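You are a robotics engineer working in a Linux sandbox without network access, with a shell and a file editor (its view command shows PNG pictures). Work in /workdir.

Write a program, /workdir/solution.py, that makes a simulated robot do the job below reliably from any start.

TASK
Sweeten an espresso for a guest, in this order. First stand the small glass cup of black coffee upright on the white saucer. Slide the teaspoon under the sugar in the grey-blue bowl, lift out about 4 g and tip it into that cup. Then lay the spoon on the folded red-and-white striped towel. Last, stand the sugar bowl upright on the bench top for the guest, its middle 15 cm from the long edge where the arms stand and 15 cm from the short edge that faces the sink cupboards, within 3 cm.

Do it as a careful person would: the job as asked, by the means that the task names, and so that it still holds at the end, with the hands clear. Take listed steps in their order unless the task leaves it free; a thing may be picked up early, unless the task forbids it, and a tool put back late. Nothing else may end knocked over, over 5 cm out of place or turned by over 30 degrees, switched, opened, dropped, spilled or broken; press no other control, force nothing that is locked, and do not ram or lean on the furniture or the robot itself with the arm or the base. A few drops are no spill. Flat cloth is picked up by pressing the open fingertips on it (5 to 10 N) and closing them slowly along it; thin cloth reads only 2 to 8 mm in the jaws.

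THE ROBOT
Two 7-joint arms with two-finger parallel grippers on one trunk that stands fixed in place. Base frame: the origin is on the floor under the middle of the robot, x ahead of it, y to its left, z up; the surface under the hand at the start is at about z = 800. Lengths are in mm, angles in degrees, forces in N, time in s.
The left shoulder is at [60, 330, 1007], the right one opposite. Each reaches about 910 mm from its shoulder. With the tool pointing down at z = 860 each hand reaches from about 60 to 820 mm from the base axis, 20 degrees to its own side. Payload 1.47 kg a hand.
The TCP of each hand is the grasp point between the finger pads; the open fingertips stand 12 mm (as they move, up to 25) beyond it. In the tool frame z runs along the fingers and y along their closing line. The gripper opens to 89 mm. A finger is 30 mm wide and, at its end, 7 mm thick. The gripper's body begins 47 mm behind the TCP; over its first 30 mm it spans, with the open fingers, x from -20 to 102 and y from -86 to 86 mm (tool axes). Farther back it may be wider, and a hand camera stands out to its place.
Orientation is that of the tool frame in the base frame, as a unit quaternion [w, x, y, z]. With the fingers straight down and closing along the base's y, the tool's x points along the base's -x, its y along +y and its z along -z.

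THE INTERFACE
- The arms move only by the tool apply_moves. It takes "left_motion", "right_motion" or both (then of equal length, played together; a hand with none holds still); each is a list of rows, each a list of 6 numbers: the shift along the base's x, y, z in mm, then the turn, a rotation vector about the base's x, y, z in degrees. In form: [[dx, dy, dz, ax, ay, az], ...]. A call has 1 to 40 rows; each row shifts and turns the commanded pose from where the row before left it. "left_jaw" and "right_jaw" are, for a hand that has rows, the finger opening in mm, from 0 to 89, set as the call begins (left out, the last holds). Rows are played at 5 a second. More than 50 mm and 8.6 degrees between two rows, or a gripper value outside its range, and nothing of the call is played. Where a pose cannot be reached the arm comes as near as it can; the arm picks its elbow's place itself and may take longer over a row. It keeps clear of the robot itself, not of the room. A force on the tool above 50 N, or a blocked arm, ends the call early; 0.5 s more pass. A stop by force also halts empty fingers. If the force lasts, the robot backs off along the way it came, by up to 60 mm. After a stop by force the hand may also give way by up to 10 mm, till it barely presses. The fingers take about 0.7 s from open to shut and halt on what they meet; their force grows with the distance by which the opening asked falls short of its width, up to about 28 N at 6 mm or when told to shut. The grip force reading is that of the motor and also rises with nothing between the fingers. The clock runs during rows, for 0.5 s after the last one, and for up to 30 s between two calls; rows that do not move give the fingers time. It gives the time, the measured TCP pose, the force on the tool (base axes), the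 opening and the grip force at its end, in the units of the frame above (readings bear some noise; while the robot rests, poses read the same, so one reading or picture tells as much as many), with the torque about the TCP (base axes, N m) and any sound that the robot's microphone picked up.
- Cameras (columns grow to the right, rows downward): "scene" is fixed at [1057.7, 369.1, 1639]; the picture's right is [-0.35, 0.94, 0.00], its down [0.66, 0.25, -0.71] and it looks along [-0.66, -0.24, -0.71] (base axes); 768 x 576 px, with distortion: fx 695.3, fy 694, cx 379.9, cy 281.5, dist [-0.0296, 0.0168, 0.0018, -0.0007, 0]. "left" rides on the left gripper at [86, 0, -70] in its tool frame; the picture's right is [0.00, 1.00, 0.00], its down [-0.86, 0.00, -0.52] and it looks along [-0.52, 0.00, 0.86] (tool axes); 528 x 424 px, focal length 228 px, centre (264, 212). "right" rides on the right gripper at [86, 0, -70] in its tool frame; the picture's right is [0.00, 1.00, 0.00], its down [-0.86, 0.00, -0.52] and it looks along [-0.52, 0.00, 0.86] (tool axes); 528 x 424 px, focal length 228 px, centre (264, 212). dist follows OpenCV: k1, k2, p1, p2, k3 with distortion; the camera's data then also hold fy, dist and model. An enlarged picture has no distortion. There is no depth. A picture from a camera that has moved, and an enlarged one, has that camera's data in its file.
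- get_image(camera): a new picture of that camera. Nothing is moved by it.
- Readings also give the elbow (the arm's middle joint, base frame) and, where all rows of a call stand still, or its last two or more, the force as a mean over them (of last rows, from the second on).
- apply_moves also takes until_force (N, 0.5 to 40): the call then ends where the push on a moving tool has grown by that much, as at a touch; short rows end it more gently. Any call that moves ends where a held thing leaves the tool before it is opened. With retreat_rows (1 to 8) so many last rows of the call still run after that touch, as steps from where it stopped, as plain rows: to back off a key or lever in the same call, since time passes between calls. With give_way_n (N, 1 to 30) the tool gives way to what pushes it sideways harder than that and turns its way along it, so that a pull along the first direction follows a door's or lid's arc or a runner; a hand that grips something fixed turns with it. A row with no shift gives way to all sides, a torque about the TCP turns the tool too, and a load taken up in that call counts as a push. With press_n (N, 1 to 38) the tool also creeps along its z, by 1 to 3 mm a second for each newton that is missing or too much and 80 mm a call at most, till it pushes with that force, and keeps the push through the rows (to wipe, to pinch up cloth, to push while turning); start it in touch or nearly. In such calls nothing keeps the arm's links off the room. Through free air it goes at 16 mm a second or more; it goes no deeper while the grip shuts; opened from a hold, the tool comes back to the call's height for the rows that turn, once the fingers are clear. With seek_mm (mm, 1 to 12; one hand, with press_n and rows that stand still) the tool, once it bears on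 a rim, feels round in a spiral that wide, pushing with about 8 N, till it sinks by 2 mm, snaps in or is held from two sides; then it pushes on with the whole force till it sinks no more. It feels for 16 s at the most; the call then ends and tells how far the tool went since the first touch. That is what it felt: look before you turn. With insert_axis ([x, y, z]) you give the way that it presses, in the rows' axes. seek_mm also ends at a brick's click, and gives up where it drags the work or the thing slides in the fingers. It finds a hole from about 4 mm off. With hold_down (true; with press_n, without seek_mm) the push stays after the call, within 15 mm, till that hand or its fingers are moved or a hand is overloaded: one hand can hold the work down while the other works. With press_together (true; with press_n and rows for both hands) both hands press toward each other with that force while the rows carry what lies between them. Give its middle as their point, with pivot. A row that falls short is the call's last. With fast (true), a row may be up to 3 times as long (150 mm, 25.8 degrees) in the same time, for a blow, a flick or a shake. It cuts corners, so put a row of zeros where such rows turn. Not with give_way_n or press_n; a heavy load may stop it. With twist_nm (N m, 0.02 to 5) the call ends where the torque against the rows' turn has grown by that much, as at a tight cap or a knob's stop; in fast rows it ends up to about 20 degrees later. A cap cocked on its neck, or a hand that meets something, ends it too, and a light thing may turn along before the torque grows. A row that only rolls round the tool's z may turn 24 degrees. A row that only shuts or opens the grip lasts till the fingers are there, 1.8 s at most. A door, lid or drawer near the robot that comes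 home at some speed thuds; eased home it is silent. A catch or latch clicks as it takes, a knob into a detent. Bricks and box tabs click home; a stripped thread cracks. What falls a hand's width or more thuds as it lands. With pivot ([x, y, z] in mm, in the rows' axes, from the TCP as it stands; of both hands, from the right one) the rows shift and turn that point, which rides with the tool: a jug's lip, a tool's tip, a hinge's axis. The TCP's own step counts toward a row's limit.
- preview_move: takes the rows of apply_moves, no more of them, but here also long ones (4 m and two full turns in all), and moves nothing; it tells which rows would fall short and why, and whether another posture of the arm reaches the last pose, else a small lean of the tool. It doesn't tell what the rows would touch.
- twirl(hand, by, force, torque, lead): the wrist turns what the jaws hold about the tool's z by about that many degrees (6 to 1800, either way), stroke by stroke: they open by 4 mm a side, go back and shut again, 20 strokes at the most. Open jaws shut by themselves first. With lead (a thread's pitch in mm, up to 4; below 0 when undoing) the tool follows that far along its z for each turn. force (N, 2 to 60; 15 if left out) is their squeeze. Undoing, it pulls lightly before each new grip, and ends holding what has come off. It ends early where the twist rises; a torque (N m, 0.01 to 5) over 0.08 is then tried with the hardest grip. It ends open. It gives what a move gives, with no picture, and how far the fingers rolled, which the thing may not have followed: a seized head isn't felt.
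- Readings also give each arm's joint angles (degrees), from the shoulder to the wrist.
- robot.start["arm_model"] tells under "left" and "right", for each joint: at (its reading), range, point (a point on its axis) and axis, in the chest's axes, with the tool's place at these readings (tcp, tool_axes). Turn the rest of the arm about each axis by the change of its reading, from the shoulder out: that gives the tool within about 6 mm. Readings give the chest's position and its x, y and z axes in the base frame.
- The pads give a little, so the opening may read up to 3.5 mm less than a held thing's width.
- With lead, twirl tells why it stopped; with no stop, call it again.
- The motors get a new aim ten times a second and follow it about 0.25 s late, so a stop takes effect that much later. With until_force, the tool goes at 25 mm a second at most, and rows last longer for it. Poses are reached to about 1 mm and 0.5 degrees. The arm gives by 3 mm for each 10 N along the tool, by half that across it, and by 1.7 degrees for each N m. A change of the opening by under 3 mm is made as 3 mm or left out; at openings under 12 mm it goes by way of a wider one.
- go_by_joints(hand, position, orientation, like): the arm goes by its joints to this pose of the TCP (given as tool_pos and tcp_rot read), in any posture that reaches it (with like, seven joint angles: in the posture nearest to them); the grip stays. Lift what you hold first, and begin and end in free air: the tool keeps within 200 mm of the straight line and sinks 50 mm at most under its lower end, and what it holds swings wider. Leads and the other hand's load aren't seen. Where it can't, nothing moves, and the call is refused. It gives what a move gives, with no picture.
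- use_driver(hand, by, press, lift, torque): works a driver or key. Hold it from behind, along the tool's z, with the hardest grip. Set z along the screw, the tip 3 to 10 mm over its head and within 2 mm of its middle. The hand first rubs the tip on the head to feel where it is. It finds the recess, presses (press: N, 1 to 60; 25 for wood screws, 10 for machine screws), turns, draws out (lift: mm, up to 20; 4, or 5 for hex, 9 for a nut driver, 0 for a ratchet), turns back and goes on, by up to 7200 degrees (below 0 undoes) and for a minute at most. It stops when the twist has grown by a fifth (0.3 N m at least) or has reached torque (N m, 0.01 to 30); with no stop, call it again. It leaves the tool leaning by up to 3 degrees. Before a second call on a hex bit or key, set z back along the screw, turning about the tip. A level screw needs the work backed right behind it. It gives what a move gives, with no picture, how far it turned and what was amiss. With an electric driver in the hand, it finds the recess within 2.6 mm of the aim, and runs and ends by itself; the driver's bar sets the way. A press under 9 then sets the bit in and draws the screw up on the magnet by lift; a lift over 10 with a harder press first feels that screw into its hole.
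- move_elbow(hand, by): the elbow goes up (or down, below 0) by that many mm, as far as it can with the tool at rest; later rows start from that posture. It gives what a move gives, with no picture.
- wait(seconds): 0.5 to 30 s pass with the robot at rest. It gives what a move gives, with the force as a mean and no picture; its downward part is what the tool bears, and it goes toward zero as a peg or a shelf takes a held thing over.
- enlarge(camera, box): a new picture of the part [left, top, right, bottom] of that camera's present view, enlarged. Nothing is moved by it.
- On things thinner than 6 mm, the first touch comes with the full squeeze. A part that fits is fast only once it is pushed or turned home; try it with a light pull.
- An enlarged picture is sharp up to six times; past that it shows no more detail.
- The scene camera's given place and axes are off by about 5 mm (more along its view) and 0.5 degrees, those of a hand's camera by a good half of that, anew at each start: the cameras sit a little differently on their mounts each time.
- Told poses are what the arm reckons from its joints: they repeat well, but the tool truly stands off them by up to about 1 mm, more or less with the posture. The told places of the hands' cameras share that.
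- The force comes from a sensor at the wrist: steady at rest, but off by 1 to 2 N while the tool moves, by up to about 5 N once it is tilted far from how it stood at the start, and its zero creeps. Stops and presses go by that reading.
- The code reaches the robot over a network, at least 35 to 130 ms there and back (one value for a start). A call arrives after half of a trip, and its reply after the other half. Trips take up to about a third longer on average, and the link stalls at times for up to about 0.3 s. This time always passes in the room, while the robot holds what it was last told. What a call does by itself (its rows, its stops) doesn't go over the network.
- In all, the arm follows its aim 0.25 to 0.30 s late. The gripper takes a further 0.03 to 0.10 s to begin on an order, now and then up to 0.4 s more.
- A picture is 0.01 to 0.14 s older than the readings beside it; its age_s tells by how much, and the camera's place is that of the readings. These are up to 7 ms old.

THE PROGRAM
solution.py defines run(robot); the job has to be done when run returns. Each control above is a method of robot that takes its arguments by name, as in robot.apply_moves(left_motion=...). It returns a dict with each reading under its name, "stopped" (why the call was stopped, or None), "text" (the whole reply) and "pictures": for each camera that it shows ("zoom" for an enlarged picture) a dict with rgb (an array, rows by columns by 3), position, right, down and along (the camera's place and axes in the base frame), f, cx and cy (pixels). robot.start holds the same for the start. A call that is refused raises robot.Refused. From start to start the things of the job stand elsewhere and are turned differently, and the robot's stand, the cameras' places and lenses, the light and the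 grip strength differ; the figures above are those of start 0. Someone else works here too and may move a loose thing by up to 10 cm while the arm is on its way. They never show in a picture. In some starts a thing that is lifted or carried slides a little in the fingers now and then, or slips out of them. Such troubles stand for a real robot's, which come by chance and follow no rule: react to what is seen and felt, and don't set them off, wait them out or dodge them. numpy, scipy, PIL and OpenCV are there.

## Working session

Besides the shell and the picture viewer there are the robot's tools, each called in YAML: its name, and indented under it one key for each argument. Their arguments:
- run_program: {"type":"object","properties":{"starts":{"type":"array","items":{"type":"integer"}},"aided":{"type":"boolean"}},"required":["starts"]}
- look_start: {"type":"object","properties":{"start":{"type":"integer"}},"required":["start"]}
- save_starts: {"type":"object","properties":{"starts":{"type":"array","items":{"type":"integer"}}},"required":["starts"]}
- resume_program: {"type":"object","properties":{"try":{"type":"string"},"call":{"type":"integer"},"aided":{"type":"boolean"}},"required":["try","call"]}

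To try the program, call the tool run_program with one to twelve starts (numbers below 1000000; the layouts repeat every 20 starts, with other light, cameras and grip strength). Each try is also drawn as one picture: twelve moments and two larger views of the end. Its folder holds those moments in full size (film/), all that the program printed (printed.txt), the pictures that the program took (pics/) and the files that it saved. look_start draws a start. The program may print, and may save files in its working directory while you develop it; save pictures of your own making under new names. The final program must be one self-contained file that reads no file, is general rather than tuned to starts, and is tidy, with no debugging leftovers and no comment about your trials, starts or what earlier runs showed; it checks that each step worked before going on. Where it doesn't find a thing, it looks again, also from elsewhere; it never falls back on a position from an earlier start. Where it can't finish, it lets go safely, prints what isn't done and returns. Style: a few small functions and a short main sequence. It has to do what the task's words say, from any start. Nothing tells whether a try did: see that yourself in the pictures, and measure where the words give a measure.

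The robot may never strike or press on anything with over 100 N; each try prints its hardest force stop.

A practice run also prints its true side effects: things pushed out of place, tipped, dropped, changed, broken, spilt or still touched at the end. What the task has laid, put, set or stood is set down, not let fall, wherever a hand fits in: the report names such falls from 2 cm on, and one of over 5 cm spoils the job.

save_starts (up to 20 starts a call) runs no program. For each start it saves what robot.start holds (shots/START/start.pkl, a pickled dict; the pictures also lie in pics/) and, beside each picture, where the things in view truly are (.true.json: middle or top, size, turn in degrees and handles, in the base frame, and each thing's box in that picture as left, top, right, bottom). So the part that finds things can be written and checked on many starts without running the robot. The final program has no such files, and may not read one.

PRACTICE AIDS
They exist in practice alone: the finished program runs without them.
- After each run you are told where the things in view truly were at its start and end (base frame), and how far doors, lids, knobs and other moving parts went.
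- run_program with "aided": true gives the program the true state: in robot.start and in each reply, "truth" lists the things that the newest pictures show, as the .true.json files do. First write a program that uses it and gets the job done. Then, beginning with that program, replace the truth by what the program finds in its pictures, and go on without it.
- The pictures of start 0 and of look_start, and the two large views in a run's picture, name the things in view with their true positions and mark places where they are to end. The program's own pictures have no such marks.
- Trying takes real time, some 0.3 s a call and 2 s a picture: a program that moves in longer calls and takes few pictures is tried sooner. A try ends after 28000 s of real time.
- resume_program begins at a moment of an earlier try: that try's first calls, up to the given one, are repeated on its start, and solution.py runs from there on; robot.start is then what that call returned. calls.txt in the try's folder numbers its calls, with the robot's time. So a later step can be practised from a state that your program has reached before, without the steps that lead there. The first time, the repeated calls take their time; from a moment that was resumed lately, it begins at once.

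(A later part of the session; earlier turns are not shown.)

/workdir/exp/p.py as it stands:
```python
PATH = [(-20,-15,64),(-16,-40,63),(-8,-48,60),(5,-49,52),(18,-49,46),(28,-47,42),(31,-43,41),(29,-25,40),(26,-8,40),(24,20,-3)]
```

```bash
cd /workdir && ls src tools exp && wc -l src/*.py && cat src/arm.py && cat tools/mk.sh
```

```text
exp:
b1.py
b2.py
c1.py
c2.py
c3.py
c4.py
cal1.py
cl0.pkl
cl1.pkl
close.pkl
common.py
cues0.pkl
cues1.pkl
d1.py
d2.py
dbg.py
e1.py
e2.py
e3.py
e4.py
e5.py
e6.py
e7.py
g1.py
h1.py
h2.py
h3.py
h4.py
hcommon.py
job_v1.py
job_v2.py
k1.py
k2.py
p.py
s1.py
s2.py
s3.py
src_v3
src_v4
svmap.py
t1.py
t2.py
t3.py
t4.py
t5.py
t6.py
t7.py
u1.py
u10.py
u11.py
u12.py
u13.py
u14.py
u15.py
u16.py
u17.py
u2.py
u3.py
u4.py
u5.py
u6.py
u7.py
u8.py
u9.py
v1.py
wide.pkl

src:
aided.py
arm.py
benchpour.py
cups.py
debug.py
fit.py
job.py
see.py
x.py

tools:
ana.py
base.py
clear.py
core.py
count.py
fake.py
kin.py
m.py
mk.sh
mont.py
rec.py
show.py
sum.py
v.py
   34 src/aided.py
  228 src/arm.py
   31 src/benchpour.py
   22 src/cups.py
   62 src/debug.py
  125 src/fit.py
  496 src/job.py
  200 src/see.py
   10 src/x.py
 1208 total
"""Sweetens an espresso: cup onto the saucer, a spoon of sugar into it, spoon onto the towel, bowl to the guest."""
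from contextlib import suppress

import cv2
import numpy as np
from scipy.spatial.transform import Rotation

BENCH = 800.0
SHOULDER = {"left": np.array([60.0, 330.0]), "right": np.array([60.0, -330.0])}


class Trouble(Exception):
    """A step that could not be completed."""


# ---------------------------------------------------------------- poses

def shift(x=0.0, y=0.0, z=0.0):
    pose = np.eye(4)
    pose[:3, 3] = x, y, z
    return pose


def turn(axis, degrees):
    pose = np.eye(4)
    pose[:3, :3] = Rotation.from_euler(axis, degrees, degrees=True).as_matrix()
    return pose


def place(xy, z, heading=0.0, pitch=0.0):
    """A frame at (xy, z) whose x axis has this heading and dips by pitch."""
    return shift(xy[0], xy[1], z) @ turn("z", heading) @ turn("y", pitch)


def tool(lean=0.0):
    """Fingers down, camera ahead, the hand leaning back by so many degrees."""
    return turn("y", -lean) @ turn("x", 180)


def apply(pose, points):
    return np.asarray(points, float) @ pose[:3, :3].T + pose[:3, 3]


def wrap(degrees):
    return (degrees + 180) % 360 - 180


def bearing(vector):
    return np.degrees(np.arctan2(vector[1], vector[0]))


def unit(heading):
    return np.array([np.cos(np.radians(heading)), np.sin(np.radians(heading))])


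def heading_of(pose):
    """Heading of a tool pose: where its camera side faces, from its closing line."""
    return wrap(bearing(pose[:2, 1]) + 90)


def pitch_of(pose):
    return -np.degrees(np.arcsin(pose[2, 0]))


def roll_of(pose):
    return np.degrees(np.arctan2(pose[2, 1], pose[2, 2]))


def difference(start, end):
    spin = Rotation.from_matrix(end[:3, :3] @ start[:3, :3].T).as_rotvec(degrees=True)
    return np.r_[end[:3, 3] - start[:3, 3], spin]


def within(start, end, millimetres, degrees):
    step = difference(start, end)
    return np.linalg.norm(step[:3]) < millimetres and np.linalg.norm(step[3:]) < degrees


def advance(pose, step):
    out = pose.copy()
    out[:3, 3] += step[:3]
    out[:3, :3] = Rotation.from_rotvec(step[3:], degrees=True).as_matrix() @ pose[:3, :3]
    return out


# ---------------------------------------------------------------- arms

CAMERA = shift(86, 0, -70)


class Arm:
    def __init__(self, robot, side, readings):
        self.robot, self.side, self.readings = robot, side, readings
        self.aim = self.pose
        self.load = self.taken_at = None
        self.camera_error = np.zeros(3)
        self.corner = np.full(2, -np.inf)

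    def read(self, name):
        return self.readings[f"{self.side}_{name}"]

    @property
    def pose(self):
        w, x, y, z = self.read("tcp_rot")
        pose = shift(*self.read("tool_pos"))
        pose[:3, :3] = Rotation.from_quat([x, y, z, w]).as_matrix()
        return pose

    def holding(self):
        """What is in the hand, if it has not slipped out."""
        if self.read("width") < 1.5 or f"{self.side} hand): the held thing left" in str(self.readings.get("stopped")):
            self.load = None
        return self.load

    def make_sure(self):
        load = self.load
        if load and not self.holding():
            raise Trouble(f"the {load} slipped out of the {self.side} hand")

    def play(self, rows, jaw=None, **options):
        """Plays rows; returns why they were stopped, or None."""
        if jaw is not None:
            options[f"{self.side}_jaw"] = float(jaw)
        for first in range(0, len(rows), 40):
            options[f"{self.side}_motion"] = np.asarray(rows[first:first + 40], float).tolist()
            self.readings.update(self.robot.apply_moves(**options))
            if self.readings["stopped"]:
                break
        return self.readings["stopped"]

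    def follow(self, poses, speed=200.0, spin=40.0, rest=0, **options):
        """Goes through the poses at mm/s and degrees/s; returns why it stopped, or None."""
        rows, at = [], self.aim
        for pose in poses:
            step = difference(at, pose)
            seconds = max(np.linalg.norm(step[:3]) / speed, np.linalg.norm(step[3:]) / spin)
            count = max(1, int(np.ceil(5 * seconds - 0.05)))
            rows += [step / count] * count
            at = pose
        stopped = self.play(rows + [np.zeros(6)] * rest, **options)
        arrived = not stopped and within(at, self.pose, 2.5, 1.5)
        self.aim = advance(at, 0.4 * difference(at, self.pose)) if arrived else self.pose
        self.make_sure()
        return stopped

    def move(self, *poses, **options):
        """Goes through free air and makes sure of arriving."""
        if self.follow(poses, **options) or not within(poses[-1], self.pose, 6, 4):
            raise Trouble(f"the {self.side} hand did not get where it was sent")

    def rise(self, height, **options):
        self.move(shift(z=height) @ self.aim, **options)

    def touch_down(self, depth, force, speed=10.0):
        """Goes straight down until it meets something."""
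        if not self.follow([shift(z=-depth) @ self.aim], speed=speed, until_force=force):
            raise Trouble(f"the {self.side} hand met nothing on its way down")

    def swing(self, goal, **options):
        """Goes to a pose far off, turning the way round that the wrist's last joint allows."""
        start = self.aim
        here, there = self.reach(start[:2, 3]), self.reach(goal[:2, 3])
        joint = self.read("joint angles")[6] * (1 if self.side == "left" else -1)
        wound = joint + wrap(heading_of(start) - here - joint)
        sweep = 0.0 if within(start, goal, 30, 20) else wrap(heading_of(goal) - there) + there - wound - here
        rest = difference(start, turn("z", -sweep) @ goal)
        way = []
        for part in np.linspace(0, 1, int(abs(sweep) / 30) + 2)[1:]:
            pose = turn("z", sweep * part) @ advance(start, rest * part)
            pose[:3, 3] = start[:3, 3] + part * (goal[:3, 3] - start[:3, 3])
            way.append(pose)
        self.move(*way, **options)

    def go_by_joints(self, goal, posture, **options):
        """Goes through wide free air into a known posture, whatever turns the joints have gathered."""
        x, y, z, w = Rotation.from_matrix(goal[:3, :3]).as_quat()
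        try:
            self.readings.update(self.robot.go_by_joints(hand=self.side, position=goal[:3, 3].tolist(),
                                                         orientation=[w, x, y, z], like=posture))
        except self.robot.Refused as refusal:
            raise Trouble(f"the {self.side} arm could not change its posture") from refusal
        self.aim = self.pose
        self.make_sure()
        self.move(goal, **options)

    def take(self, thing, narrowest, widest):
        """Shuts the fingers on a thing of known width."""
        self.play([np.zeros(6)] * 2, jaw=0)
        if not narrowest < self.read("width") < widest:
            raise Trouble(f"the {self.side} hand did not get the {thing}")
        self.load, self.taken_at = thing, self.aim

    def release(self, opening):
        self.load = None
        self.play([np.zeros(6)] * 2, jaw=opening)

    def reach(self, xy):
        """The bearing of a place from the shoulder."""
        return bearing(xy - SHOULDER[self.side])

    def serves(self, places):
        """Which places are on the bench and within reach."""
        return (places > self.corner).all(1) & (np.linalg.norm(places - SHOULDER[self.side], axis=1) < 810)

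    def room(self, xy, overhang):
        """How far a hand at xy must turn aside for its wrist, so far behind, to have room beside the shoulder."""
        far = np.linalg.norm(xy - SHOULDER[self.side])
        return np.degrees(np.arccos(np.clip((far ** 2 + overhang ** 2 - 340 ** 2) / (2 * far * overhang), -1, 1)))

    def outward(self, xy, overhang):
        """A heading at xy that keeps the wrist on the arm's own side."""
        return self.reach(xy) + self.room(xy, overhang) * (1 if self.side == "right" else -1)

    def corrected(self, picture):
        position = picture["position"] - self.pose[:3, :3] @ self.camera_error
        return {**picture, "position": position, "along": np.asarray(picture["along"])}

    def picture(self):
        return self.corrected(self.robot.get_image(camera=self.side)["pictures"][self.side])

    def close_up(self, point, radius):
        """An enlarged picture of what lies within radius of a point."""
        ray = apply(np.linalg.inv(self.pose @ CAMERA @ turn("y", -31)), point)
        size, scale = np.array([528.0, 424.0]), 228.0 / max(ray[2], 1.0)
        half = np.clip(scale * radius / size[1], 1 / 12, 0.5) * size
        middle = np.clip(size / 2 + scale * np.array([ray[1], -ray[0]]), half, size - half)
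        box = [int(round(edge)) for edge in np.r_[middle - half, middle + half]]
        return self.corrected(self.robot.enlarge(camera=self.side, box=box)["pictures"]["zoom"])
#!/bin/sh
cd /workdir; for p in "$@"; do cat src/$p.py; done > solution.py; python -c "import solution" ; rm -f log.txt
```

```bash
cd /workdir && cat src/job.py
```

```text
# ---------------------------------------------------------------- the job

CUP_GRIP = shift(-3, 0, 50) @ tool(35)
PICK_GRIP = shift(0, 0, 25.5) @ tool()
SCOOP_GRIP = shift(*HANDLE_END) @ tool(65) @ shift(z=-10)
RIM_GRIP = shift(0, -44, 54) @ tool()
FACE_DOWN = place((0, 0), 15.6, 0, 4.6) @ turn("x", 180)
TIP = shift(70, 0, 10)
RAISED, STEEP = 5.5, 17
GRAMS = 4.0

VIEWS = {
    "corner of the bench": [((600, -290), 0, 0), ((520, -380), 10, 40), ((640, -200), 0, 0, 1220)],
    "saucer": [((540, 280),), ((600, 120),), ((540, 460),), ((440, 200),)],
    "cup": [((640, 320),), ((640, 160),), ((620, 480),), ((480, 250),)],
    "sugar bowl": [((470, -130),), ((470, -290),), ((560, 0),)],
    "spoon": [((470, -290),), ((620, -150),), ((420, -140),), ((600, -380),), ((480, 80),)],
    "towel": [((620, -140),), ((580, -320),), ((580, 0),)],
}
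PARKED = {"left": (480, 360), "right": (500, -400)}
RESTING = {"left": [20, -33, -34, 136, 7, 58, -62], "right": [13, -31, -31, 136, 7, 52, -53]}
REACHING_ACROSS = [95, 30, -60, 98, 58, 42, -53]
ROLLED_OVER = [95, 30, -60, 98, 58, 42, 127]
SCOOPING = [41, -13, -19, 124, 28, 59, -80]
WATCHING = [45, -44, -17, 147, -20, 66, -142]


class Job:
    """What is known so far: places as poses in the base frame, the held spoon as a pose in the left hand."""

    def __init__(self, robot):
        readings = dict(robot.start)
        self.left, self.right = Arm(robot, "left", readings), Arm(robot, "right", readings)
        self.goal = self.cup = self.bowl = self.spoon = None
        self.sugar = "in the bowl"


def viewpoint(arm, xy, lean=28.0, heading=None, z=1150.0):
    """The hand's pose that has its camera over a place; at a lean of 31 degrees it looks straight down."""
    heading = arm.outward(np.array(xy), 165) if heading is None else heading
    return place(xy, z, heading) @ tool(lean) @ np.linalg.inv(CAMERA)


def park(arm):
    with suppress(Trouble):
        arm.swing(viewpoint(arm, PARKED[arm.side]), jaw=89)
    arm.go_by_joints(viewpoint(arm, PARKED[arm.side]), RESTING[arm.side])


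def search(arm, thing, see):
    for view in VIEWS[thing]:
        arm.swing(viewpoint(arm, *view), jaw=89)
        found = see(arm)
        if found is not None:
            return found
    raise Trouble(f"the {thing} was not found")


def apart(one, other):
    return np.linalg.norm(one[:2, 3] - other[:2, 3])


def short_of(goal, start, distance):
    """The start, moved level toward the goal till it is no farther from it than this."""
    return shift(*(goal[:2, 3] - start[:2, 3]) * max(0, 1 - distance / (apart(goal, start) + 1e-9))) @ start


def come_down(arm, thing, see, target, grasp, heights, **options):
    """Closes in on a thing, looking at every height, and starts over if it has been moved."""
    level = 0
    for _ in range(5 * len(heights)):
        pose = shift(*heights[level] * target[:3, 2]) @ grasp(target)
        if level == 0:
            arm.swing(pose, **options)
        else:
            arm.move(pose, speed=80, until_force=8)
        seen = see(arm, target)
        if seen is not None and within(grasp(target), grasp(seen), *((30, 25) if level == 0 else (6, 10))):
            level += 1
        elif seen is not None or level > 0:
            arm.rise(heights[0] - heights[level], speed=80)
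            level = 0
        else:
            break
        target = target if seen is None else seen
        if level == len(heights):
            return target
    raise Trouble(f"the {thing} was lost from sight")


def survey(job):
    for arm in (job.left, job.right):
        arm.camera_error = arm.camera_error + see_fingers(arm)
    corner = search(job.right, "corner of the bench", see_corner)
    job.left.corner = job.right.corner = corner[:2, 3]
    job.goal = apply(corner, (150, 150, 0))[:2]


def cup_grasp(arm, cup):
    """Leans the hand away from the machines, with its closing line clear of the handle and its wrist bent."""
    headings = arm.reach(cup[:2, 3]) + np.r_[-60:-21, 22:61]
    off_handle = np.abs(wrap(2 * (headings - bearing(cup[:2, 0])))) / 2
    cost = np.abs(headings - heading_of(arm.aim)) + 20 * np.maximum(off_handle - 30, 0)
    return place(cup[:2, 3], cup[2, 3], headings[np.argmin(cost)]) @ CUP_GRIP


def carry_cup(arm, cup, saucer):
    """Takes the cup low over the bench and, if it still hangs clear of the rim, on to just over the saucer's well."""
    side = np.sign(heading_of(arm.aim) - arm.reach(arm.aim[:2, 3]))

    def over(foot):
        xy = foot[:2, 3]
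        return place(xy, BENCH + SAUCER_WELL, arm.reach(xy) + side * max(38, arm.room(xy, 140))) @ CUP_GRIP

    beside = over(short_of(saucer, cup, 120))
    arm.rise(30, speed=40)
    arm.swing(shift(z=24) @ beside, speed=50, spin=25)
    arm.taken_at = shift(z=-SAUCER_WELL) @ beside
    held = see_held_cup(arm, arm.pose @ np.linalg.inv(CUP_GRIP))
    if held is None or held[2, 3] < BENCH + SAUCER_RIM + 4:
        raise Trouble("the cup has slid in the left hand")
    saucer = come_down(arm, "saucer", see_saucer, saucer, over, (24,), speed=50, spin=25)
    arm.move(shift(z=24) @ over(saucer), speed=40)
    return saucer


def seat_cup(job):
    arm = job.left
    saucer, cup = search(arm, "saucer", see_saucer), search(arm, "cup", see_cup)
    cup = come_down(arm, "cup", see_cup, cup, lambda cup: cup_grasp(arm, cup), (138, 58, 0), jaw=82)
    arm.take("cup", 50, 59)
    saucer = carry_cup(arm, cup, saucer)
    arm.touch_down(48, force=4)
    arm.release(82)
    arm.rise(118, speed=100)
    job.cup, saucer = see_cup(arm, shift(z=SAUCER_WELL) @ saucer), see_saucer(arm, saucer)
    if job.cup is None or saucer is None or apart(job.cup, saucer) > 10:
        raise Trouble("the cup does not stand in the middle of the saucer")
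    park(arm)


def settled(spoon):
    """The spoon's pose, taken as level unless it is propped up steeply."""
    level = place(spoon[:2, 3], apply(spoon, SCOOP_FOOT)[2], bearing(spoon[:2, 0]))
    return spoon if pitch_of(spoon) > STEEP else level


def leaning(job, spoon):
    """How far, and from which bearing, the hand must lean to keep its body off a bowl or cup close to the spoon."""
    for vessel in (job.bowl, job.cup):
        ahead, aside, _ = apply(np.linalg.inv(spoon), vessel[:3, 3])
        overlap = 55 - np.hypot(max(ahead - 110, -45 - ahead, 0), max(abs(aside) - 86, 0))
        if overlap > 4 and pitch_of(spoon) <= STEEP:
            return min(0.7 * overlap, 28), bearing(vessel[:2, 3] - spoon[:2, 3])
    return 0, 0


def spoon_grasp(job, spoon):
    """The right hand's pose with its fingers across the spoon's neck."""
    spoon, reach = settled(spoon), job.right.reach(spoon[:2, 3])
    heading = reach + np.clip(wrap(bearing(spoon[:2, 0]) - reach), -170, 170)
    lean, vessel = leaning(job, spoon)
    leant = place(spoon[:2, 3], spoon[2, 3], vessel, -lean)
    return leant @ place((0, 0), 0, heading - vessel, pitch_of(spoon)) @ PICK_GRIP


def pick_spoon(job, spoon):
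    """The right hand takes the spoon to the place that is free for the bowl; tells whether it lay face down.

    On the bare bench a raised handle means face down, so a spoon that lay awkwardly is put there and taken anew."""
    arm = job.right
    for _ in range(3):
        spoon = come_down(arm, "spoon", see_spoon, spoon, lambda spoon: spoon_grasp(job, spoon), (130, 45, 22), jaw=22)
        pitch, spoon = pitch_of(spoon), settled(spoon)
        lean, _ = leaning(job, spoon)
        arm.move(shift(z=22) @ spoon_grasp(job, spoon), jaw=15 if lean else 22)
        arm.follow([shift(z=-25 if pitch > STEEP else -45) @ arm.aim], speed=12, until_force=3)
        arm.rise(0.5 - 0.1 * lean)
        arm.take("spoon", 3.5, 9)
        free = place(job.goal, BENCH, bearing(spoon[:2, 0]) + arm.reach(job.goal) - arm.reach(spoon[:2, 3]))
        landing = free @ np.linalg.inv(spoon) @ arm.aim
        arm.rise(135 if spoon[1, 3] > job.bowl[1, 3] - 90 else 22, speed=60)
        arm.move(shift(z=arm.aim[2, 3] - landing[2, 3]) @ landing, speed=100)
        arm.taken_at = landing
        if not lean and (abs(pitch) < RAISED or (pitch < STEEP and apart(spoon, free) < 30)):
            return pitch > RAISED
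        put_back(arm)
        arm.rise(130, speed=100)
        spoon = free
    raise Trouble("the spoon could not be taken squarely")


def meeting(job, height=38, pitch=28):
    """The spoon's pose where it changes hands."""
    return place(job.goal, BENCH + height, -65, pitch)


def standing_by(job):
    return shift(0, -100, 100) @ meeting(job) @ PICK_GRIP @ shift(z=-40)


def hand_over(job, face_down):
    """The left hand takes the spoon's end; for a spoon that is face down it comes rolled over, and then rolls back."""
    left, right = job.left, job.right
    meet = meeting(job, 100, 65) if face_down else meeting(job)
    grasp = meet @ (FACE_DOWN if face_down else np.eye(4)) @ SCOOP_GRIP
    right.swing(meeting(job, 22, 0) @ PICK_GRIP)
    right.taken_at = meeting(job, 0, 0) @ PICK_GRIP
    right.move(meet @ PICK_GRIP)
    left.go_by_joints(shift(0, 60, 100) @ grasp @ shift(z=-70), ROLLED_OVER if face_down else REACHING_ACROSS)
    left.move(grasp @ shift(z=-70), jaw=24)
    right.make_sure()
    left.move(grasp, speed=60)
    left.take("spoon", 6, 11)
    left.taken_at, job.spoon = meeting(job, 14, 15) @ SCOOP_GRIP, np.linalg.inv(SCOOP_GRIP)
    right.release(24)
    right.move(right.aim @ shift(z=-40), standing_by(job))
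    if face_down:
        left.move(*[grasp @ turn("z", roll) for roll in (60, 120, 180)])
        left.move(meeting(job, 60) @ SCOOP_GRIP, speed=80)
    check_spoon(job, slide=10)
    if not within(job.spoon, np.linalg.inv(SCOOP_GRIP), 22, 24):
        raise Trouble("the spoon sits askew in the left hand")


def check_spoon(job, slide=0):
    """Measures how the spoon sits in the left hand; tells whether there is sugar on it."""
    hand = job.left.pose
    spoon, covered = see_held_spoon(job.left, hand @ (np.linalg.inv(SCOOP_GRIP) if slide else job.spoon), slide)
    if spoon is None:
        raise Trouble("the spoon is not seen in the left hand")
    job.spoon = np.linalg.inv(hand) @ spoon
    return covered > 0.48


def spoon_at(job, frame, ahead, height, pitch, aside=0.0, roll=0.0):
    """The left hand's pose that has the spoon's tip at a place in a vessel's frame."""
    tip = frame @ place((ahead, aside), height, 0, pitch) @ turn("x", roll)
    return tip @ np.linalg.inv(job.spoon @ TIP)


def lead_spoon(job, frame, way, **options):
    job.left.move(*[spoon_at(job, frame, *step) for step in way], **options)


def scoop(job, rim, lift_pitch):
    """Feels for the bowl's bottom, slides the spoon along it and lifts it out at a pitch that limits the heap."""
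    arm = job.left
    lead_spoon(job, rim, [(-14, 5, 60), (-18, -12, 64), (-12, -38, 63)], speed=50, spin=25)
    arm.touch_down(24, force=1.2, speed=4)
    bottom = (arm.pose @ job.spoon @ TIP)[2, 3] - rim[2, 3]
    log('bottom', bottom)
    way = [(-8, bottom + 2, 61), (5, bottom + 1.5, 53), (18, bottom + 1.5, 46), (28, bottom + 3.5, 41),
           (31, bottom + 8, max(lift_pitch, 38)), (29, -25, lift_pitch), (26, -8, lift_pitch), (22, 0, 14)]
    lead_spoon(job, rim, way, speed=20, spin=15)


def weigh(job, rim):
    """Shows the spoonful side-on to the right hand's camera, against the bowl's dark wall."""
    readings = []
    for height in (3, -4):
        lead_spoon(job, rim, [(22, height, 12, -10, -15)], speed=20, spin=15, rest=2)
        spoon, grams = see_heap(job.right, job.left.pose @ job.spoon)
        if spoon is None:
            return None
        job.spoon = np.linalg.inv(job.left.pose) @ spoon
        readings.append(grams)
    return np.mean(readings)


def rim_of(bowl):
    return place(bowl[:2, 3], bowl[2, 3] + BOWL_HEIGHT, -90)


def tip_back(job):
    lead_spoon(job, rim_of(job.bowl), [(8, -10, 30), (0, -20, 75), (-20, 30, 65)], speed=40, spin=25)
    job.sugar = "in the bowl"


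def fill_spoon(job):
    left, right = job.left, job.right
    lift_pitch = 37.5
    for tried in range(6):
        above = spoon_at(job, rim_of(job.bowl), -20, 60, 35)
        left.swing(above, speed=100, spin=25)
        if tried == 0:
            left.go_by_joints(above, SCOOPING)
        bowl = see_bowl(left, job.bowl)
        if bowl is None:
            raise Trouble("the sugar bowl was lost from sight")
        job.bowl, rim = bowl, rim_of(bowl)
        eye = shift(-192, 0, 73) @ place(rim[:2, 3], rim[2, 3], 180) @ tool(-12) @ np.linalg.inv(CAMERA)
        if tried == 0:
            right.go_by_joints(shift(0, -170, 80) @ eye, WATCHING, jaw=89)
        right.move(eye)
        scoop(job, rim, lift_pitch)
        grams = weigh(job, rim)
        log('GRAMS', grams, 'pitch', lift_pitch)
        if grams is not None and abs(grams - GRAMS) < 0.6 + 0.1 * tried:
            lead_spoon(job, rim, [(20, 5, 10), (20, 35, 0)], speed=30, spin=15)
            job.sugar = "on the spoon"
            right.move(shift(0, -170, 80) @ eye)
            return
        tip_back(job)
        if grams is None or not within(job.spoon, np.linalg.inv(SCOOP_GRIP), 28, 30):
            raise Trouble("the spoon has shifted in the left hand")
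        lift_pitch = np.clip(lift_pitch + np.clip(2 * (grams - GRAMS), -3, 3), 30, 42)
    raise Trouble("no spoonful came near enough to 4 g")


def pour(job):
    arm = job.left
    for _ in range(4):
        mouth = place(job.cup[:2, 3], BENCH + SAUCER_WELL + CUP_HEIGHT, arm.outward(job.cup[:2, 3], 344))
        lead_spoon(job, mouth, [(14, 65, 0)], speed=70, spin=15)
        cup = see_cup(arm, place(job.cup[:2, 3], BENCH + SAUCER_WELL))
        if cup is None:
            raise Trouble("the cup was lost from sight")
        moved, job.cup = apart(cup, job.cup), cup
        if moved < 10:
            break
    if not check_spoon(job):
        job.sugar = "in the bowl"
        raise Trouble("there is no sugar on the spoon")
    mouth[:2, 3] = job.cup[:2, 3]
    lead_spoon(job, mouth, [(14, 20, 0), (12, 9, 15), (9, -1, 30), (7, -9, 45), (5, -13, 60), (2, -13, 82)],
               speed=30, spin=15, rest=3)
    job.sugar = "in the cup"
    lead_spoon(job, mouth, [(2, 20, 70), (8, 65, 30), (14, 65, 0)], speed=60, spin=30)
    if check_spoon(job):
        job.sugar = "on the spoon"
        raise Trouble("sugar is left on the spoon")


def sweeten(job):
    if job.sugar == "in the cup":
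        return
    if not job.left.holding():
        job.sugar, job.bowl = "in the bowl", search(job.right, "sugar bowl", see_bowl)
        hand_over(job, face_down=pick_spoon(job, search(job.right, "spoon", see_spoon)))
        if abs(roll_of(SCOOP_GRIP @ job.spoon)) > 12:  # cocked between the pads, it could turn over under load
            hand_back(job)
            hand_over(job, face_down=False)
        job.left.rise(70, speed=60)
        fill_spoon(job)
    pour(job)


def bring_back(job):
    """The left hand brings the empty spoon to just over the place where it changes hands."""
    arm, home = job.left, meeting(job, 48) @ np.linalg.inv(job.spoon)
    if not within(arm.aim, home, 80, 45):
        arm.follow([shift(z=max(0, BENCH + 200 - (arm.aim @ job.spoon @ TIP)[2, 3])) @ arm.aim], speed=80)
        arm.go_by_joints(shift(z=170) @ home, REACHING_ACROSS)
    arm.move(home, speed=80)


def hand_back(job):
    left, right, meet = job.left, job.right, meeting(job)
    grasp = meet @ shift(z=-6) @ PICK_GRIP
    park(right)
    bring_back(job)
    right.swing(standing_by(job), jaw=24)
    check_spoon(job, slide=10)
    left.move(meet @ np.linalg.inv(job.spoon))
    right.move(grasp @ shift(z=-40))
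    right.move(grasp, speed=40)
    right.take("spoon", 4.5, 9)
    right.taken_at = meeting(job, 0, 0) @ PICK_GRIP
    left.release(24)
    left.move(left.aim @ shift(z=-70), shift(0, 60, 100) @ left.aim @ shift(z=-70))
    park(left)
    right.move(meeting(job, 22, 0) @ PICK_GRIP)


def lay_spoon(job):
    arm = job.right
    towel = search(arm, "towel", see_towel)
    if not job.left.holding():
        spoon = search(arm, "spoon", see_spoon)
        if apart(spoon, towel) < 50:
            return
        if pick_spoon(job, spoon):
            hand_over(job, face_down=True)
    if job.left.holding():
        hand_back(job)
    heading = arm.reach(towel[:2, 3])

    def over(towel):
        short = np.clip(np.linalg.norm(towel[:2, 3] - SHOULDER["right"]) - 695, 0, 45)
        return place(towel[:2, 3] - short * unit(heading), towel[2, 3] + 1, heading, -7) @ PICK_GRIP

    arm.swing(place(job.goal + (30, 0), BENCH + 44, heading, -7) @ PICK_GRIP, speed=100)
    towel = come_down(arm, "towel", see_towel, towel, over, (27,), speed=100)
    arm.move(shift(z=27) @ over(towel), speed=60)
    arm.touch_down(40, force=3)
    arm.release(22)
    laid = place(arm.pose[:2, 3], towel[2, 3], heading)
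    arm.rise(30, speed=80)
    arm.move(shift(*-25 * unit(heading), 60) @ arm.aim)
    spoon, towel = see_spoon(arm, laid), see_towel(arm)
    if spoon is None or towel is None or apart(spoon, towel) > 55:
        raise Trouble("the spoon does not lie on the towel")


def serve_bowl(job):
    arm, goal = job.right, place(job.goal, BENCH)

    def pinch(bowl):
        return place(bowl[:2, 3], bowl[2, 3], 90) @ RIM_GRIP

    bowl = come_down(arm, "sugar bowl", see_bowl, search(arm, "sugar bowl", see_bowl), pinch, (110, 40, 0), jaw=30)
    arm.take("sugar bowl", 4, 11)
    arm.rise(25, speed=40)
    arm.move(*[shift(z=25) @ pinch(foot) for foot in (short_of(goal, bowl, 85), goal)], speed=80)
    arm.touch_down(45, force=5)
    arm.release(30)
    arm.rise(110, speed=80)
    bowl = see_bowl(arm, goal)
    if bowl is None or apart(bowl, goal) > 15:
        raise Trouble("the sugar bowl does not stand in its place")


def put_back(arm):
    """Sets what the hand holds down where it was taken."""
    home = arm.taken_at
    top = max(arm.aim[2, 3], home[2, 3] + 25)
    with suppress(Trouble):
        arm.rise(top - arm.aim[2, 3], speed=60)
        arm.swing(shift(z=top - home[2, 3]) @ home, speed=80, spin=25)
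        arm.move(shift(z=25) @ home, speed=60)
    if arm.holding():
        arm.touch_down(arm.aim[2, 3] - home[2, 3] + 25, force=4)
    arm.release(min(89, arm.read("width") + 16))


def withdraw(job, arm):
    """Leaves a hand empty and out of the other's way."""
    if arm is job.left and arm.holding() == "spoon":
        with suppress(Trouble):
            if job.sugar == "on the spoon":
                lead_spoon(job, rim_of(job.bowl), [(20, 50, 0), (20, 5, 10)], speed=60, spin=15)
                tip_back(job)
            bring_back(job)
    if arm.holding():
        put_back(arm)
    else:
        arm.release(min(89, arm.read("width") + 12))
    if arm.aim[2, 3] < 1010:
        arm.follow([arm.aim @ shift(z=-50)], speed=80)
        arm.follow([shift(z=max(0, 1010 - arm.aim[2, 3])) @ arm.aim], speed=100)
    park(arm)


def recover(job):
    """Parks both hands, an empty one first, for another attempt; a spoonful of sugar stays where it is."""
    for arm in sorted((job.left, job.right), key=lambda arm: bool(arm.holding())):
        if not (arm is job.left and arm.holding() and job.sugar == "on the spoon"):
            withdraw(job, arm)


def attempt(job, step, tries):
    for _ in range(tries):
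        try:
            log('STEP', step.__name__)
            return step(job)
        except Trouble as trouble:
            print(f"{trouble}.".capitalize())
            log('TROUBLE', trouble)
            recover(job)
    raise Trouble("every attempt failed")


STEPS = [
    (survey, 2, "find the bench's corner"),
    (seat_cup, 5, "stand the cup on the saucer"),
    (sweeten, 12, "tip the sugar into the cup"),
    (lay_spoon, 9, "lay the spoon on the towel"),
    (serve_bowl, 5, "stand the sugar bowl in its place"),
]


def run(robot):
    job = Job(robot)
    for index, (step, tries, _) in enumerate(STEPS):
        try:
            attempt(job, step, tries)
        except (Trouble, robot.Refused) as trouble:
            for arm in (job.right, job.left):
                with suppress(Trouble, robot.Refused):
                    withdraw(job, arm)
            print(f"Stopped: {trouble}. Not done:", "; ".join(words for _, _, words in STEPS[index:]))
            return
    print("The job is done.")
```

```bash
cd /workdir && cat src/fit.py src/see.py
```

```text
# ---------------------------------------------------------------- fitting outlines to pictures

def axes(picture):
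    return np.array([picture["right"], picture["down"], picture["along"]])


def project(picture, points):
    """Pixel places, as column + 1j * row, of points in the base frame."""
    ray = (points - picture["position"]) @ axes(picture).T
    return (ray[..., 0] + 1j * ray[..., 1]) * picture["f"] / np.maximum(ray[..., 2], 1) + picture["cx"] + 1j * picture["cy"]


def on_plane(picture, mask, z):
    """Where the marked pixels lie, if they are at this height."""
    rays = np.c_[columns + 0.5 - picture["cx"], rows + 0.5 - picture["cy"], np.full(len(rows), picture["f"])] @ axes(picture)
    return (picture["position"] + rays * (z - picture["position"][2]) / rays[:, 2:])[:, :2]


def sample(image, pixels):
    """The image's values at these pixels, zero outside it."""
    padded = np.pad(image, 1)
    return padded[np.clip(pixels.imag + 1, 0, image.shape[0] + 1).astype(int),
                  np.clip(pixels.real + 1, 0, image.shape[1] + 1).astype(int)]


def smooth(image, sigma):
    return cv2.GaussianBlur(np.float32(image), (0, 0), sigma)


def edge_field(picture, sigma, faint):
    """For each pixel the doubled direction of the edge there, of length 1 where it is clear."""
    image = smooth(np.log(picture["rgb"] + 25.0), 0.7)
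    across, down = cv2.Sobel(image, -1, 1, 0), cv2.Sobel(image, -1, 0, 1)
    xx, yy, xy = (smooth(product.sum(2), sigma) for product in (across ** 2, down ** 2, across * down))
    power = xx + yy
    crest = cv2.dilate(power, np.ones((int(2 * sigma) * 2 + 1,) * 2))
    return (yy - xx - 2j * xy) / (np.sqrt(power * crest) + 6 * np.percentile(power, 25) + faint)


def line(*points):
    """The straight pieces between successive points."""
    points = np.array(points, float)
    return np.stack([points[:-1], points[1:]], 1)


def edge(start, end, count):
    return line(*np.linspace(start, end, count + 1))


def mirrored(points):
    return np.r_[points, points * (1, -1, 1)]


def ring(radius, height, count=28):
    return line(*[(*radius * unit(angle), height) for angle in np.linspace(0, 360, count + 1)])


def posed(frame, steps, points):
    """The points under each step (x, y, z, heading, pitch, roll) from a frame."""
    spins = frame[:3, :3] @ Rotation.from_euler("ZYX", steps[:, 3:], degrees=True).as_matrix()
    return points @ spins.transpose(0, 2, 1) + apply(frame, steps[:, :3])[:, None]


def grid(x=0, y=0, z=0, heading=0, pitch=0, roll=0):
    return np.stack(np.meshgrid(x, y, z, heading, pitch, roll), -1).reshape(-1, 6).astype(float)


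def span(half, step):
    return np.arange(-half, half + step / 2, step)


NEARBY = grid(span(24, 1.5), span(24, 1.5))


def rate(picture, field, outlines, marks, frame, steps):
    """For every step, from 0 to 1: how well all outlines lie on edges and all marks on their shades."""
    scores = []
    for some in np.array_split(steps, len(steps) // 4000 + 1):
        score = 1.0
        for outline in outlines:
            ends = project(picture, posed(frame, some, outline.reshape(-1, 3)))
            along = np.conj(ends[:, 1::2] - ends[:, ::2]) ** 2
            match = sample(field, (ends[:, 1::2] + ends[:, ::2]) / 2) * along / (np.abs(along) + 1e-9)
            score = score * np.maximum(match.real.mean(1), 0.01) ** (1 / len(outlines))
        for shade, points in marks:
            score = score * sample(shade, project(picture, posed(frame, some, points.reshape(-1, 3)))).mean(1)
        scores.append(score)
    return np.concatenate(scores)


def blur_for(picture, frame, millimetres):
    return max(1.2, 0.4 * millimetres * picture["f"] / np.linalg.norm(frame[:3, 3] - picture["position"]))


def fit(picture, outlines, frame, steps, least, marks=(), faint=0.01):
    """Refines a grid of steps from a frame to the pose where the outlines fit best; None if it rates under least."""
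    spread = np.array([values[1] - values[0] if len(values) > 2 else 0 for values in map(np.unique, steps.T)])
    chance = np.random.default_rng(0)
    for sigma in np.geomspace(blur_for(picture, frame, spread[:2].max()), 1.0, 5):
        scores = rate(picture, edge_field(picture, sigma, faint), outlines, marks, frame, steps)
        best = steps[np.argsort(-scores)[:60]]
        spread = spread * 0.55
        steps = np.r_[best, np.repeat(best, 25, 0) + chance.normal(size=(25 * len(best), 6)) * spread]
    x, y, z, heading, pitch, roll = best[0]
    log('   fit', round(scores.max(), 2), 'of', least, best[0])
    return frame @ place((x, y), z, heading, pitch) @ turn("x", roll) if scores.max() > least else None


def scan(picture, allowed, outlines, spacing, least, marks, faint=0.01, **others):
    """Yields the likeliest places of outlines on the allowed part of the bench, from a grid so many mm apart."""
    frame = place(picture["position"], BENCH)
    reach = 1.3 * (picture["position"][2] - BENCH)
    steps = grid(span(reach, spacing), span(reach, spacing), **others)
    points = apply(frame, steps[:, :3])
    steps = steps[sample(np.ones(picture["rgb"].shape[:2], bool), project(picture, points)) & allowed(points[:, :2])]
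    scores = rate(picture, edge_field(picture, blur_for(picture, frame, spacing), faint), outlines, marks, frame, steps)
    for _ in range(3 if len(steps) else 0):
        around = np.linalg.norm(steps[:, :2] - steps[scores.argmax(), :2], axis=1) < 45
        scores[around] = 0
        found = fit(picture, outlines, frame, steps[around], least, marks, faint)
        if found is not None:
            yield found


# ---------------------------------------------------------------- the things and their shapes

BOX_HEIGHT, BOWL_HEIGHT, TOWEL_HEIGHT, SAUCER_WELL, SAUCER_RIM, CUP_HEIGHT = 54, 58, 16, 6, 19, 76

FINGER = np.r_[edge((-14.3, 44.5, -22.5), (-14.3, 44.5, 5.5), 6), edge((-11.3, 44.5, 9.5), (11.7, 44.5, 9.5), 6),
               edge((15.7, 46.5, 9.5), (15.7, 50.5, 9.5), 3), edge((15.7, 51.5, 7.5), (15.7, 51.5, -4.5), 3)]
CUP = [ring(26.3, 75.5), ring(22.5, 28)]
CUP_HANDLE = [edge((32, -3.2, 62), (50, -3.2, 62), 6), edge((32, 3.2, 62), (50, 3.2, 62), 6),
              edge((50, -2.5, 60), (50, 2.5, 60), 2)]
SAUCER = [ring(75, SAUCER_RIM, 40)]
BOWL = [np.r_[ring(47, BOWL_HEIGHT), ring(44.3, BOWL_HEIGHT)]]
SPOON_EDGE = np.array([(-70, 1.5, 2), (-66, 4.2, 1.5), (-55, 4.4, 1.5), (-43, 4, 2.5), (-31, 3.5, 4), (-19, 3, 5.5),
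                       (-7, 2.5, 8), (5, 2.1, 10.5), (14, 1.8, 12.5), (22, 1.9, 12.5), (24, 3, 12), (26, 6.5, 11),
                       (30, 10.3, 9.5), (35, 12.8, 8.3), (40, 14, 7.5), (45, 14.4, 7.2), (50, 14, 7.2), (55, 12.7, 7.6),
                       (60, 10.7, 8.2), (65, 7.7, 9), (69, 3.8, 9.8), (70, 0, 10)])
HANDLE, NECK, SCOOP = (mirrored(line(*part)) for part in (SPOON_EDGE[:10], SPOON_EDGE[6:10], SPOON_EDGE[10:]))
SPOON = [mirrored(np.r_[line((-70, 0, 2), *SPOON_EDGE[:2]), edge(*SPOON_EDGE[1:3], 2)]),
         *(mirrored(line(*part)) for part in (SPOON_EDGE[2:10], SPOON_EDGE[10:16], SPOON_EDGE[15:]))]
SCOOP_INSIDE = mirrored(np.r_[SPOON_EDGE[13:20] * (1, 0.2, 1), SPOON_EDGE[13:20] * (1, 0.6, 1)])
SPOON_SIDE = [np.r_[line((4, 0, 10), (11, 0, 11.4), (17, 0, 11.8), (21, 0, 10.8)),
                    line((4, 0, 12), (11, 0, 13.4), (17, 0, 13.8), (22, 0, 13))],
              line((23, 0, 9), (26, 0, 6), (30, 0, 3.5), (35, 0, 1.5), (40, 0, 0.4), (45, 0, 0), (50, 0, 0.2),
                   (55, 0, 1), (60, 0, 2.7), (65, 0, 5.4), (68, 0, 8))]
HANDLE_END, SCOOP_MIDDLE, SCOOP_FOOT = np.array([(-52, 0, 1.5), (47, 0, 8), (47, 0, 0)])


def ramp(values, low, high):
    return np.clip((values - low) / (high - low), 0, 1)


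def grow(mask, pixels):
    return cv2.dilate(np.float32(mask), np.ones((2 * pixels + 1,) * 2))


def tones(picture):
    """The logarithms of red, green and blue, relative to the picture's prevailing colour."""
    logs = smooth(np.log(picture["rgb"] + 10.0), 0.8)
    return np.moveaxis(logs - np.median(logs[:260].reshape(-1, 3), 0), 2, 0)


def stripes(picture):
    red, green, blue = tones(picture)
    return (red - green - 1.5 * np.abs(green - blue) > 0.3) * grow(blue > -0.15, 4)


def busy(picture):
    green = tones(picture)[1]
    return ramp(smooth(np.abs(green - smooth(green, 2)), 1.0), 0.02, 0.08)


def see_fingers(arm):
    """How far the open fingers seem shifted, which tells how the camera sits on its mount."""
    picture, fingers = arm.picture(), [FINGER, FINGER * (1, -1, 1)]
    marks = [(ramp(tones(picture)[1], -0.3, -0.7), mirrored(FINGER) * (0.8, 1, 1) - (0, 0, 3))]
    pose = fit(picture, fingers, arm.pose, grid(span(9, 1.5), span(9, 1.5), span(9, 1.5)), 0.5, marks)
    return np.zeros(3) if pose is None else apply(np.linalg.inv(arm.pose), pose[:3, 3])


def see_corner(arm):
    """The bench's corner between the long edge at the arms and the short edge on their right."""
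    picture = arm.picture()
    red, green, blue = tones(picture)
    step = smooth(red - 2 * blue, 2) - smooth(red - 2 * blue, 10)
    top = ramp(red - blue, 0.25, 0.1) * ramp(green, -0.7, -0.4) * ramp(step, 0.02, -0.02)
    floor = ramp(step, 0, 0.04)
    short, long = edge((0, 0, 0), (240, 0, 0), 16), edge((0, 0, 0), (0, 240, 0), 16)
    marks = [(top, short + (0, 9, 0)), (floor, short - (0, 9, 0)), (top, long + (9, 0, 0)), (floor, long - (9, 0, 0))]
    return next(scan(picture, arm.serves, [short, long], 5, 0.15, marks, heading=(-2, 0, 2)), None)


def locate(arm, near, roughly, closely):
    """Measures a thing where it is expected or, if it is not there, wherever it shows in the camera's view."""
    found = None if near is None else closely(near)
    if found is None:
        found = next((pose for pose in map(closely, roughly(arm.picture())) if pose is not None), None)
    return found


def see_cup(arm, near=None):
    """The cup's foot, with the x axis along its handle; seen aslant past the spoon, only its rim is clear."""
    def roughly(picture):
        dark = ramp(tones(picture)[1], -0.2, -0.7)
        return scan(picture, arm.serves, CUP, 3, 0.08, [(dark, ring(12, 28, 10)), (1 - dark, ring(33, CUP_HEIGHT, 12))])

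    def closely(near):
        picture = arm.close_up(apply(near, (0, 0, 60)), 62)
        cup = fit(picture, CUP[:1], near, NEARBY, 0.5) if arm.holding() else fit(picture, CUP, near, NEARBY, 0.3)
        turned = None if cup is None else fit(picture, CUP_HANDLE, cup, grid(heading=span(180, 2)), 0.3)
        return cup if turned is None else turned

    return locate(arm, near, roughly, closely)


def see_held_cup(arm, guess):
    """The foot of the cup in the hand, which may have slid away from the guess."""
    steps = grid(span(9, 1.5), span(3, 1.5), np.arange(-36, 15, 1.5))
    return fit(arm.close_up(apply(guess, (0, 0, 60)), 62), CUP, guess, steps, 0.3)


def see_saucer(arm, near=None):
    def roughly(picture):
        white = ramp(tones(picture)[2], -0.3, 0.2) * (1 - grow(stripes(picture), 3))
        return scan(picture, arm.serves, SAUCER, 3, 0.22, [(white, ring(65, 15, 20))])

    def closely(near):
        return fit(arm.close_up(apply(near, (0, 0, 20)), 105), SAUCER, near, NEARBY, 0.38)

    return locate(arm, near, roughly, closely)


def see_bowl(arm, near=None):
    """The sugar bowl's foot, on the box or on the bench."""
    def roughly(picture):
        red, _, blue = tones(picture)
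        return scan(picture, arm.serves, BOWL, 3, 0.15, [(ramp(blue - red, 0.05, 0.25), ring(44.5, BOWL_HEIGHT, 12))], z=(0, BOX_HEIGHT))

    def closely(near):
        return fit(arm.close_up(apply(near, (0, 0, BOWL_HEIGHT)), 75), BOWL, near, NEARBY, 0.3)

    return locate(arm, near, roughly, closely)


def spoon_shades(picture):
    """Where the picture is grey, where it glints like steel, and where it shows bare bench or towel."""
    red, green, blue = tones(picture)
    striped, pixels = stripes(picture), picture["f"] / (picture["position"][2] - BENCH)
    contrast = np.sqrt(smooth((green - smooth(green, 6 * pixels)) ** 2, 3 * pixels))
    grey = ramp(np.abs(smooth(red - blue, 1.5)), 0.5, 0.3) * (1 - grow(striped, 2))
    bare = ramp(green, -0.6, -0.3) * ramp(contrast, 0.15, 0.05) * ramp(np.abs(red - blue), 0.3, 0.15)
    return grey, grey * ramp(contrast, 0.05, 0.25), np.maximum(bare, 0.5 * grow(striped, 6))


def see_spoon(arm, near=None):
    """The spoon with its scoop on the bench or the towel; the x axis points to its tip and dips if the handle is up."""
    def roughly(picture):
        grey, glint, bare = spoon_shades(picture)
        lit = ramp(smooth(tones(picture)[1], 3), -1.0, -0.7)
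        marks = [(lit * glint, half) for half in np.split(SCOOP_INSIDE, 2)]
        marks += [(busy(picture) * glint, SCOOP_INSIDE), (busy(picture) * lit * grey, SPOON_EDGE[2:10] * (1, 0, 1)),
                  (bare, mirrored(SPOON_EDGE[1::2] + (0, 16, 0)))]
        return scan(picture, arm.serves, [HANDLE[::2], SCOOP[::2]], 5, 0.01, marks, 0.1, heading=range(0, 360, 10))

    def closely(near):
        picture, foot = arm.close_up(apply(near, (0, 0, 8)), 100), apply(near, SCOOP_FOOT)
        on_towel = sample(smooth(stripes(picture), 30), project(picture, foot)) > 0.05
        frame = place(foot, BENCH + TOWEL_HEIGHT * on_towel, bearing(near[:2, 0]))
        steps = grid(span(15, 2.5), span(15, 2.5), 0, span(15, 3), range(-8, 48, 2))
        past_end = 1 - 0.5 * busy(picture), grid((-75, -78, -81), span(4, 4), 2)[:, :3] - SCOOP_FOOT
        pose = fit(picture, [part - SCOOP_FOOT for part in SPOON], frame, steps, 0.32, [past_end], 0.1)
        if pose is None:
            return None
        hollow = project(picture, apply(pose, SCOOP_INSIDE - SCOOP_FOOT))
        shades = spoon_shades(picture)[1], ramp(smooth(tones(picture)[1], 1.5), 0.0, -0.25)
        log('   shades', [sample(shade, hollow).mean().round(2) for shade in shades], 'pitch', round(pitch_of(pose), 1))
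        return pose @ shift(*-SCOOP_FOOT) if np.prod([sample(shade, hollow).mean() for shade in shades]) > 0.36 else None

    return locate(arm, near, roughly, closely)


def see_towel(arm, near=None):
    """The middle of the rectangle that the towel's red stripes span."""
    picture = arm.picture()
    points = on_plane(picture, cv2.medianBlur(stripes(picture), 3), BENCH + TOWEL_HEIGHT)
    if len(points) < 300:
        return None
    middle = np.median(points, 0)
    for _ in range(4):
        middle, size, _ = cv2.minAreaRect(np.float32(points[np.linalg.norm(points - middle, axis=1) < 115]))
    log('   towel size', size)
    return place(middle, BENCH + TOWEL_HEIGHT) if 115 < min(size) and max(size) < 185 else None


def see_held_spoon(arm, guess, slide):
    """The spoon that is held by its handle's end, and the share of its scoop that sugar covers."""
    picture = arm.close_up(apply(guess, (34, 0, 10)), 38)
    steps = grid(span(slide, 2.5), span(3, 1.5), pitch=span(16, 1), roll=span(40, 8))
    pose = fit(picture, [NECK - HANDLE_END, SCOOP - HANDLE_END], guess @ shift(*HANDLE_END), steps, 0.25, faint=0.1)
    if pose is None:
        return None, None
    spoon = pose @ shift(*-HANDLE_END)
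    return spoon, sample(smooth(busy(picture), 4), project(picture, apply(spoon, SCOOP_INSIDE))).mean()


def see_heap(arm, guess):
    """The spoon as seen from its side, and the grams on it by the area of the heap above its rim."""
    picture = arm.close_up(apply(guess, SCOOP_MIDDLE), 30)
    steps = grid(span(9, 1), pitch=span(10, 0.5))
    pose = fit(picture, [part - HANDLE_END for part in SPOON_SIDE], guess @ shift(*HANDLE_END), steps, 0.3, faint=0.05)
    if pose is None:
        return None, None
    spoon = pose @ shift(*-HANDLE_END)
    pixels = project(picture, apply(spoon, grid(np.arange(34, 72, 0.25), 0, np.arange(9.5, 21, 0.25))[:, :3]))
    shades = sample(smooth(picture["rgb"][..., 0], 0.8), pixels).reshape(152, -1)
    wall, sugar = np.percentile(shades, (25, 98))
    white = np.uint8(shades > max(0.65 * wall + 0.35 * sugar, 1.4 * wall))
    area = np.cumprod(cv2.morphologyEx(white, cv2.MORPH_CLOSE, np.ones((9, 9))), 1).sum() / 16
    log('   heap area', area, wall, sugar)
    return spoon, 1.0 + 0.0225 * area
```

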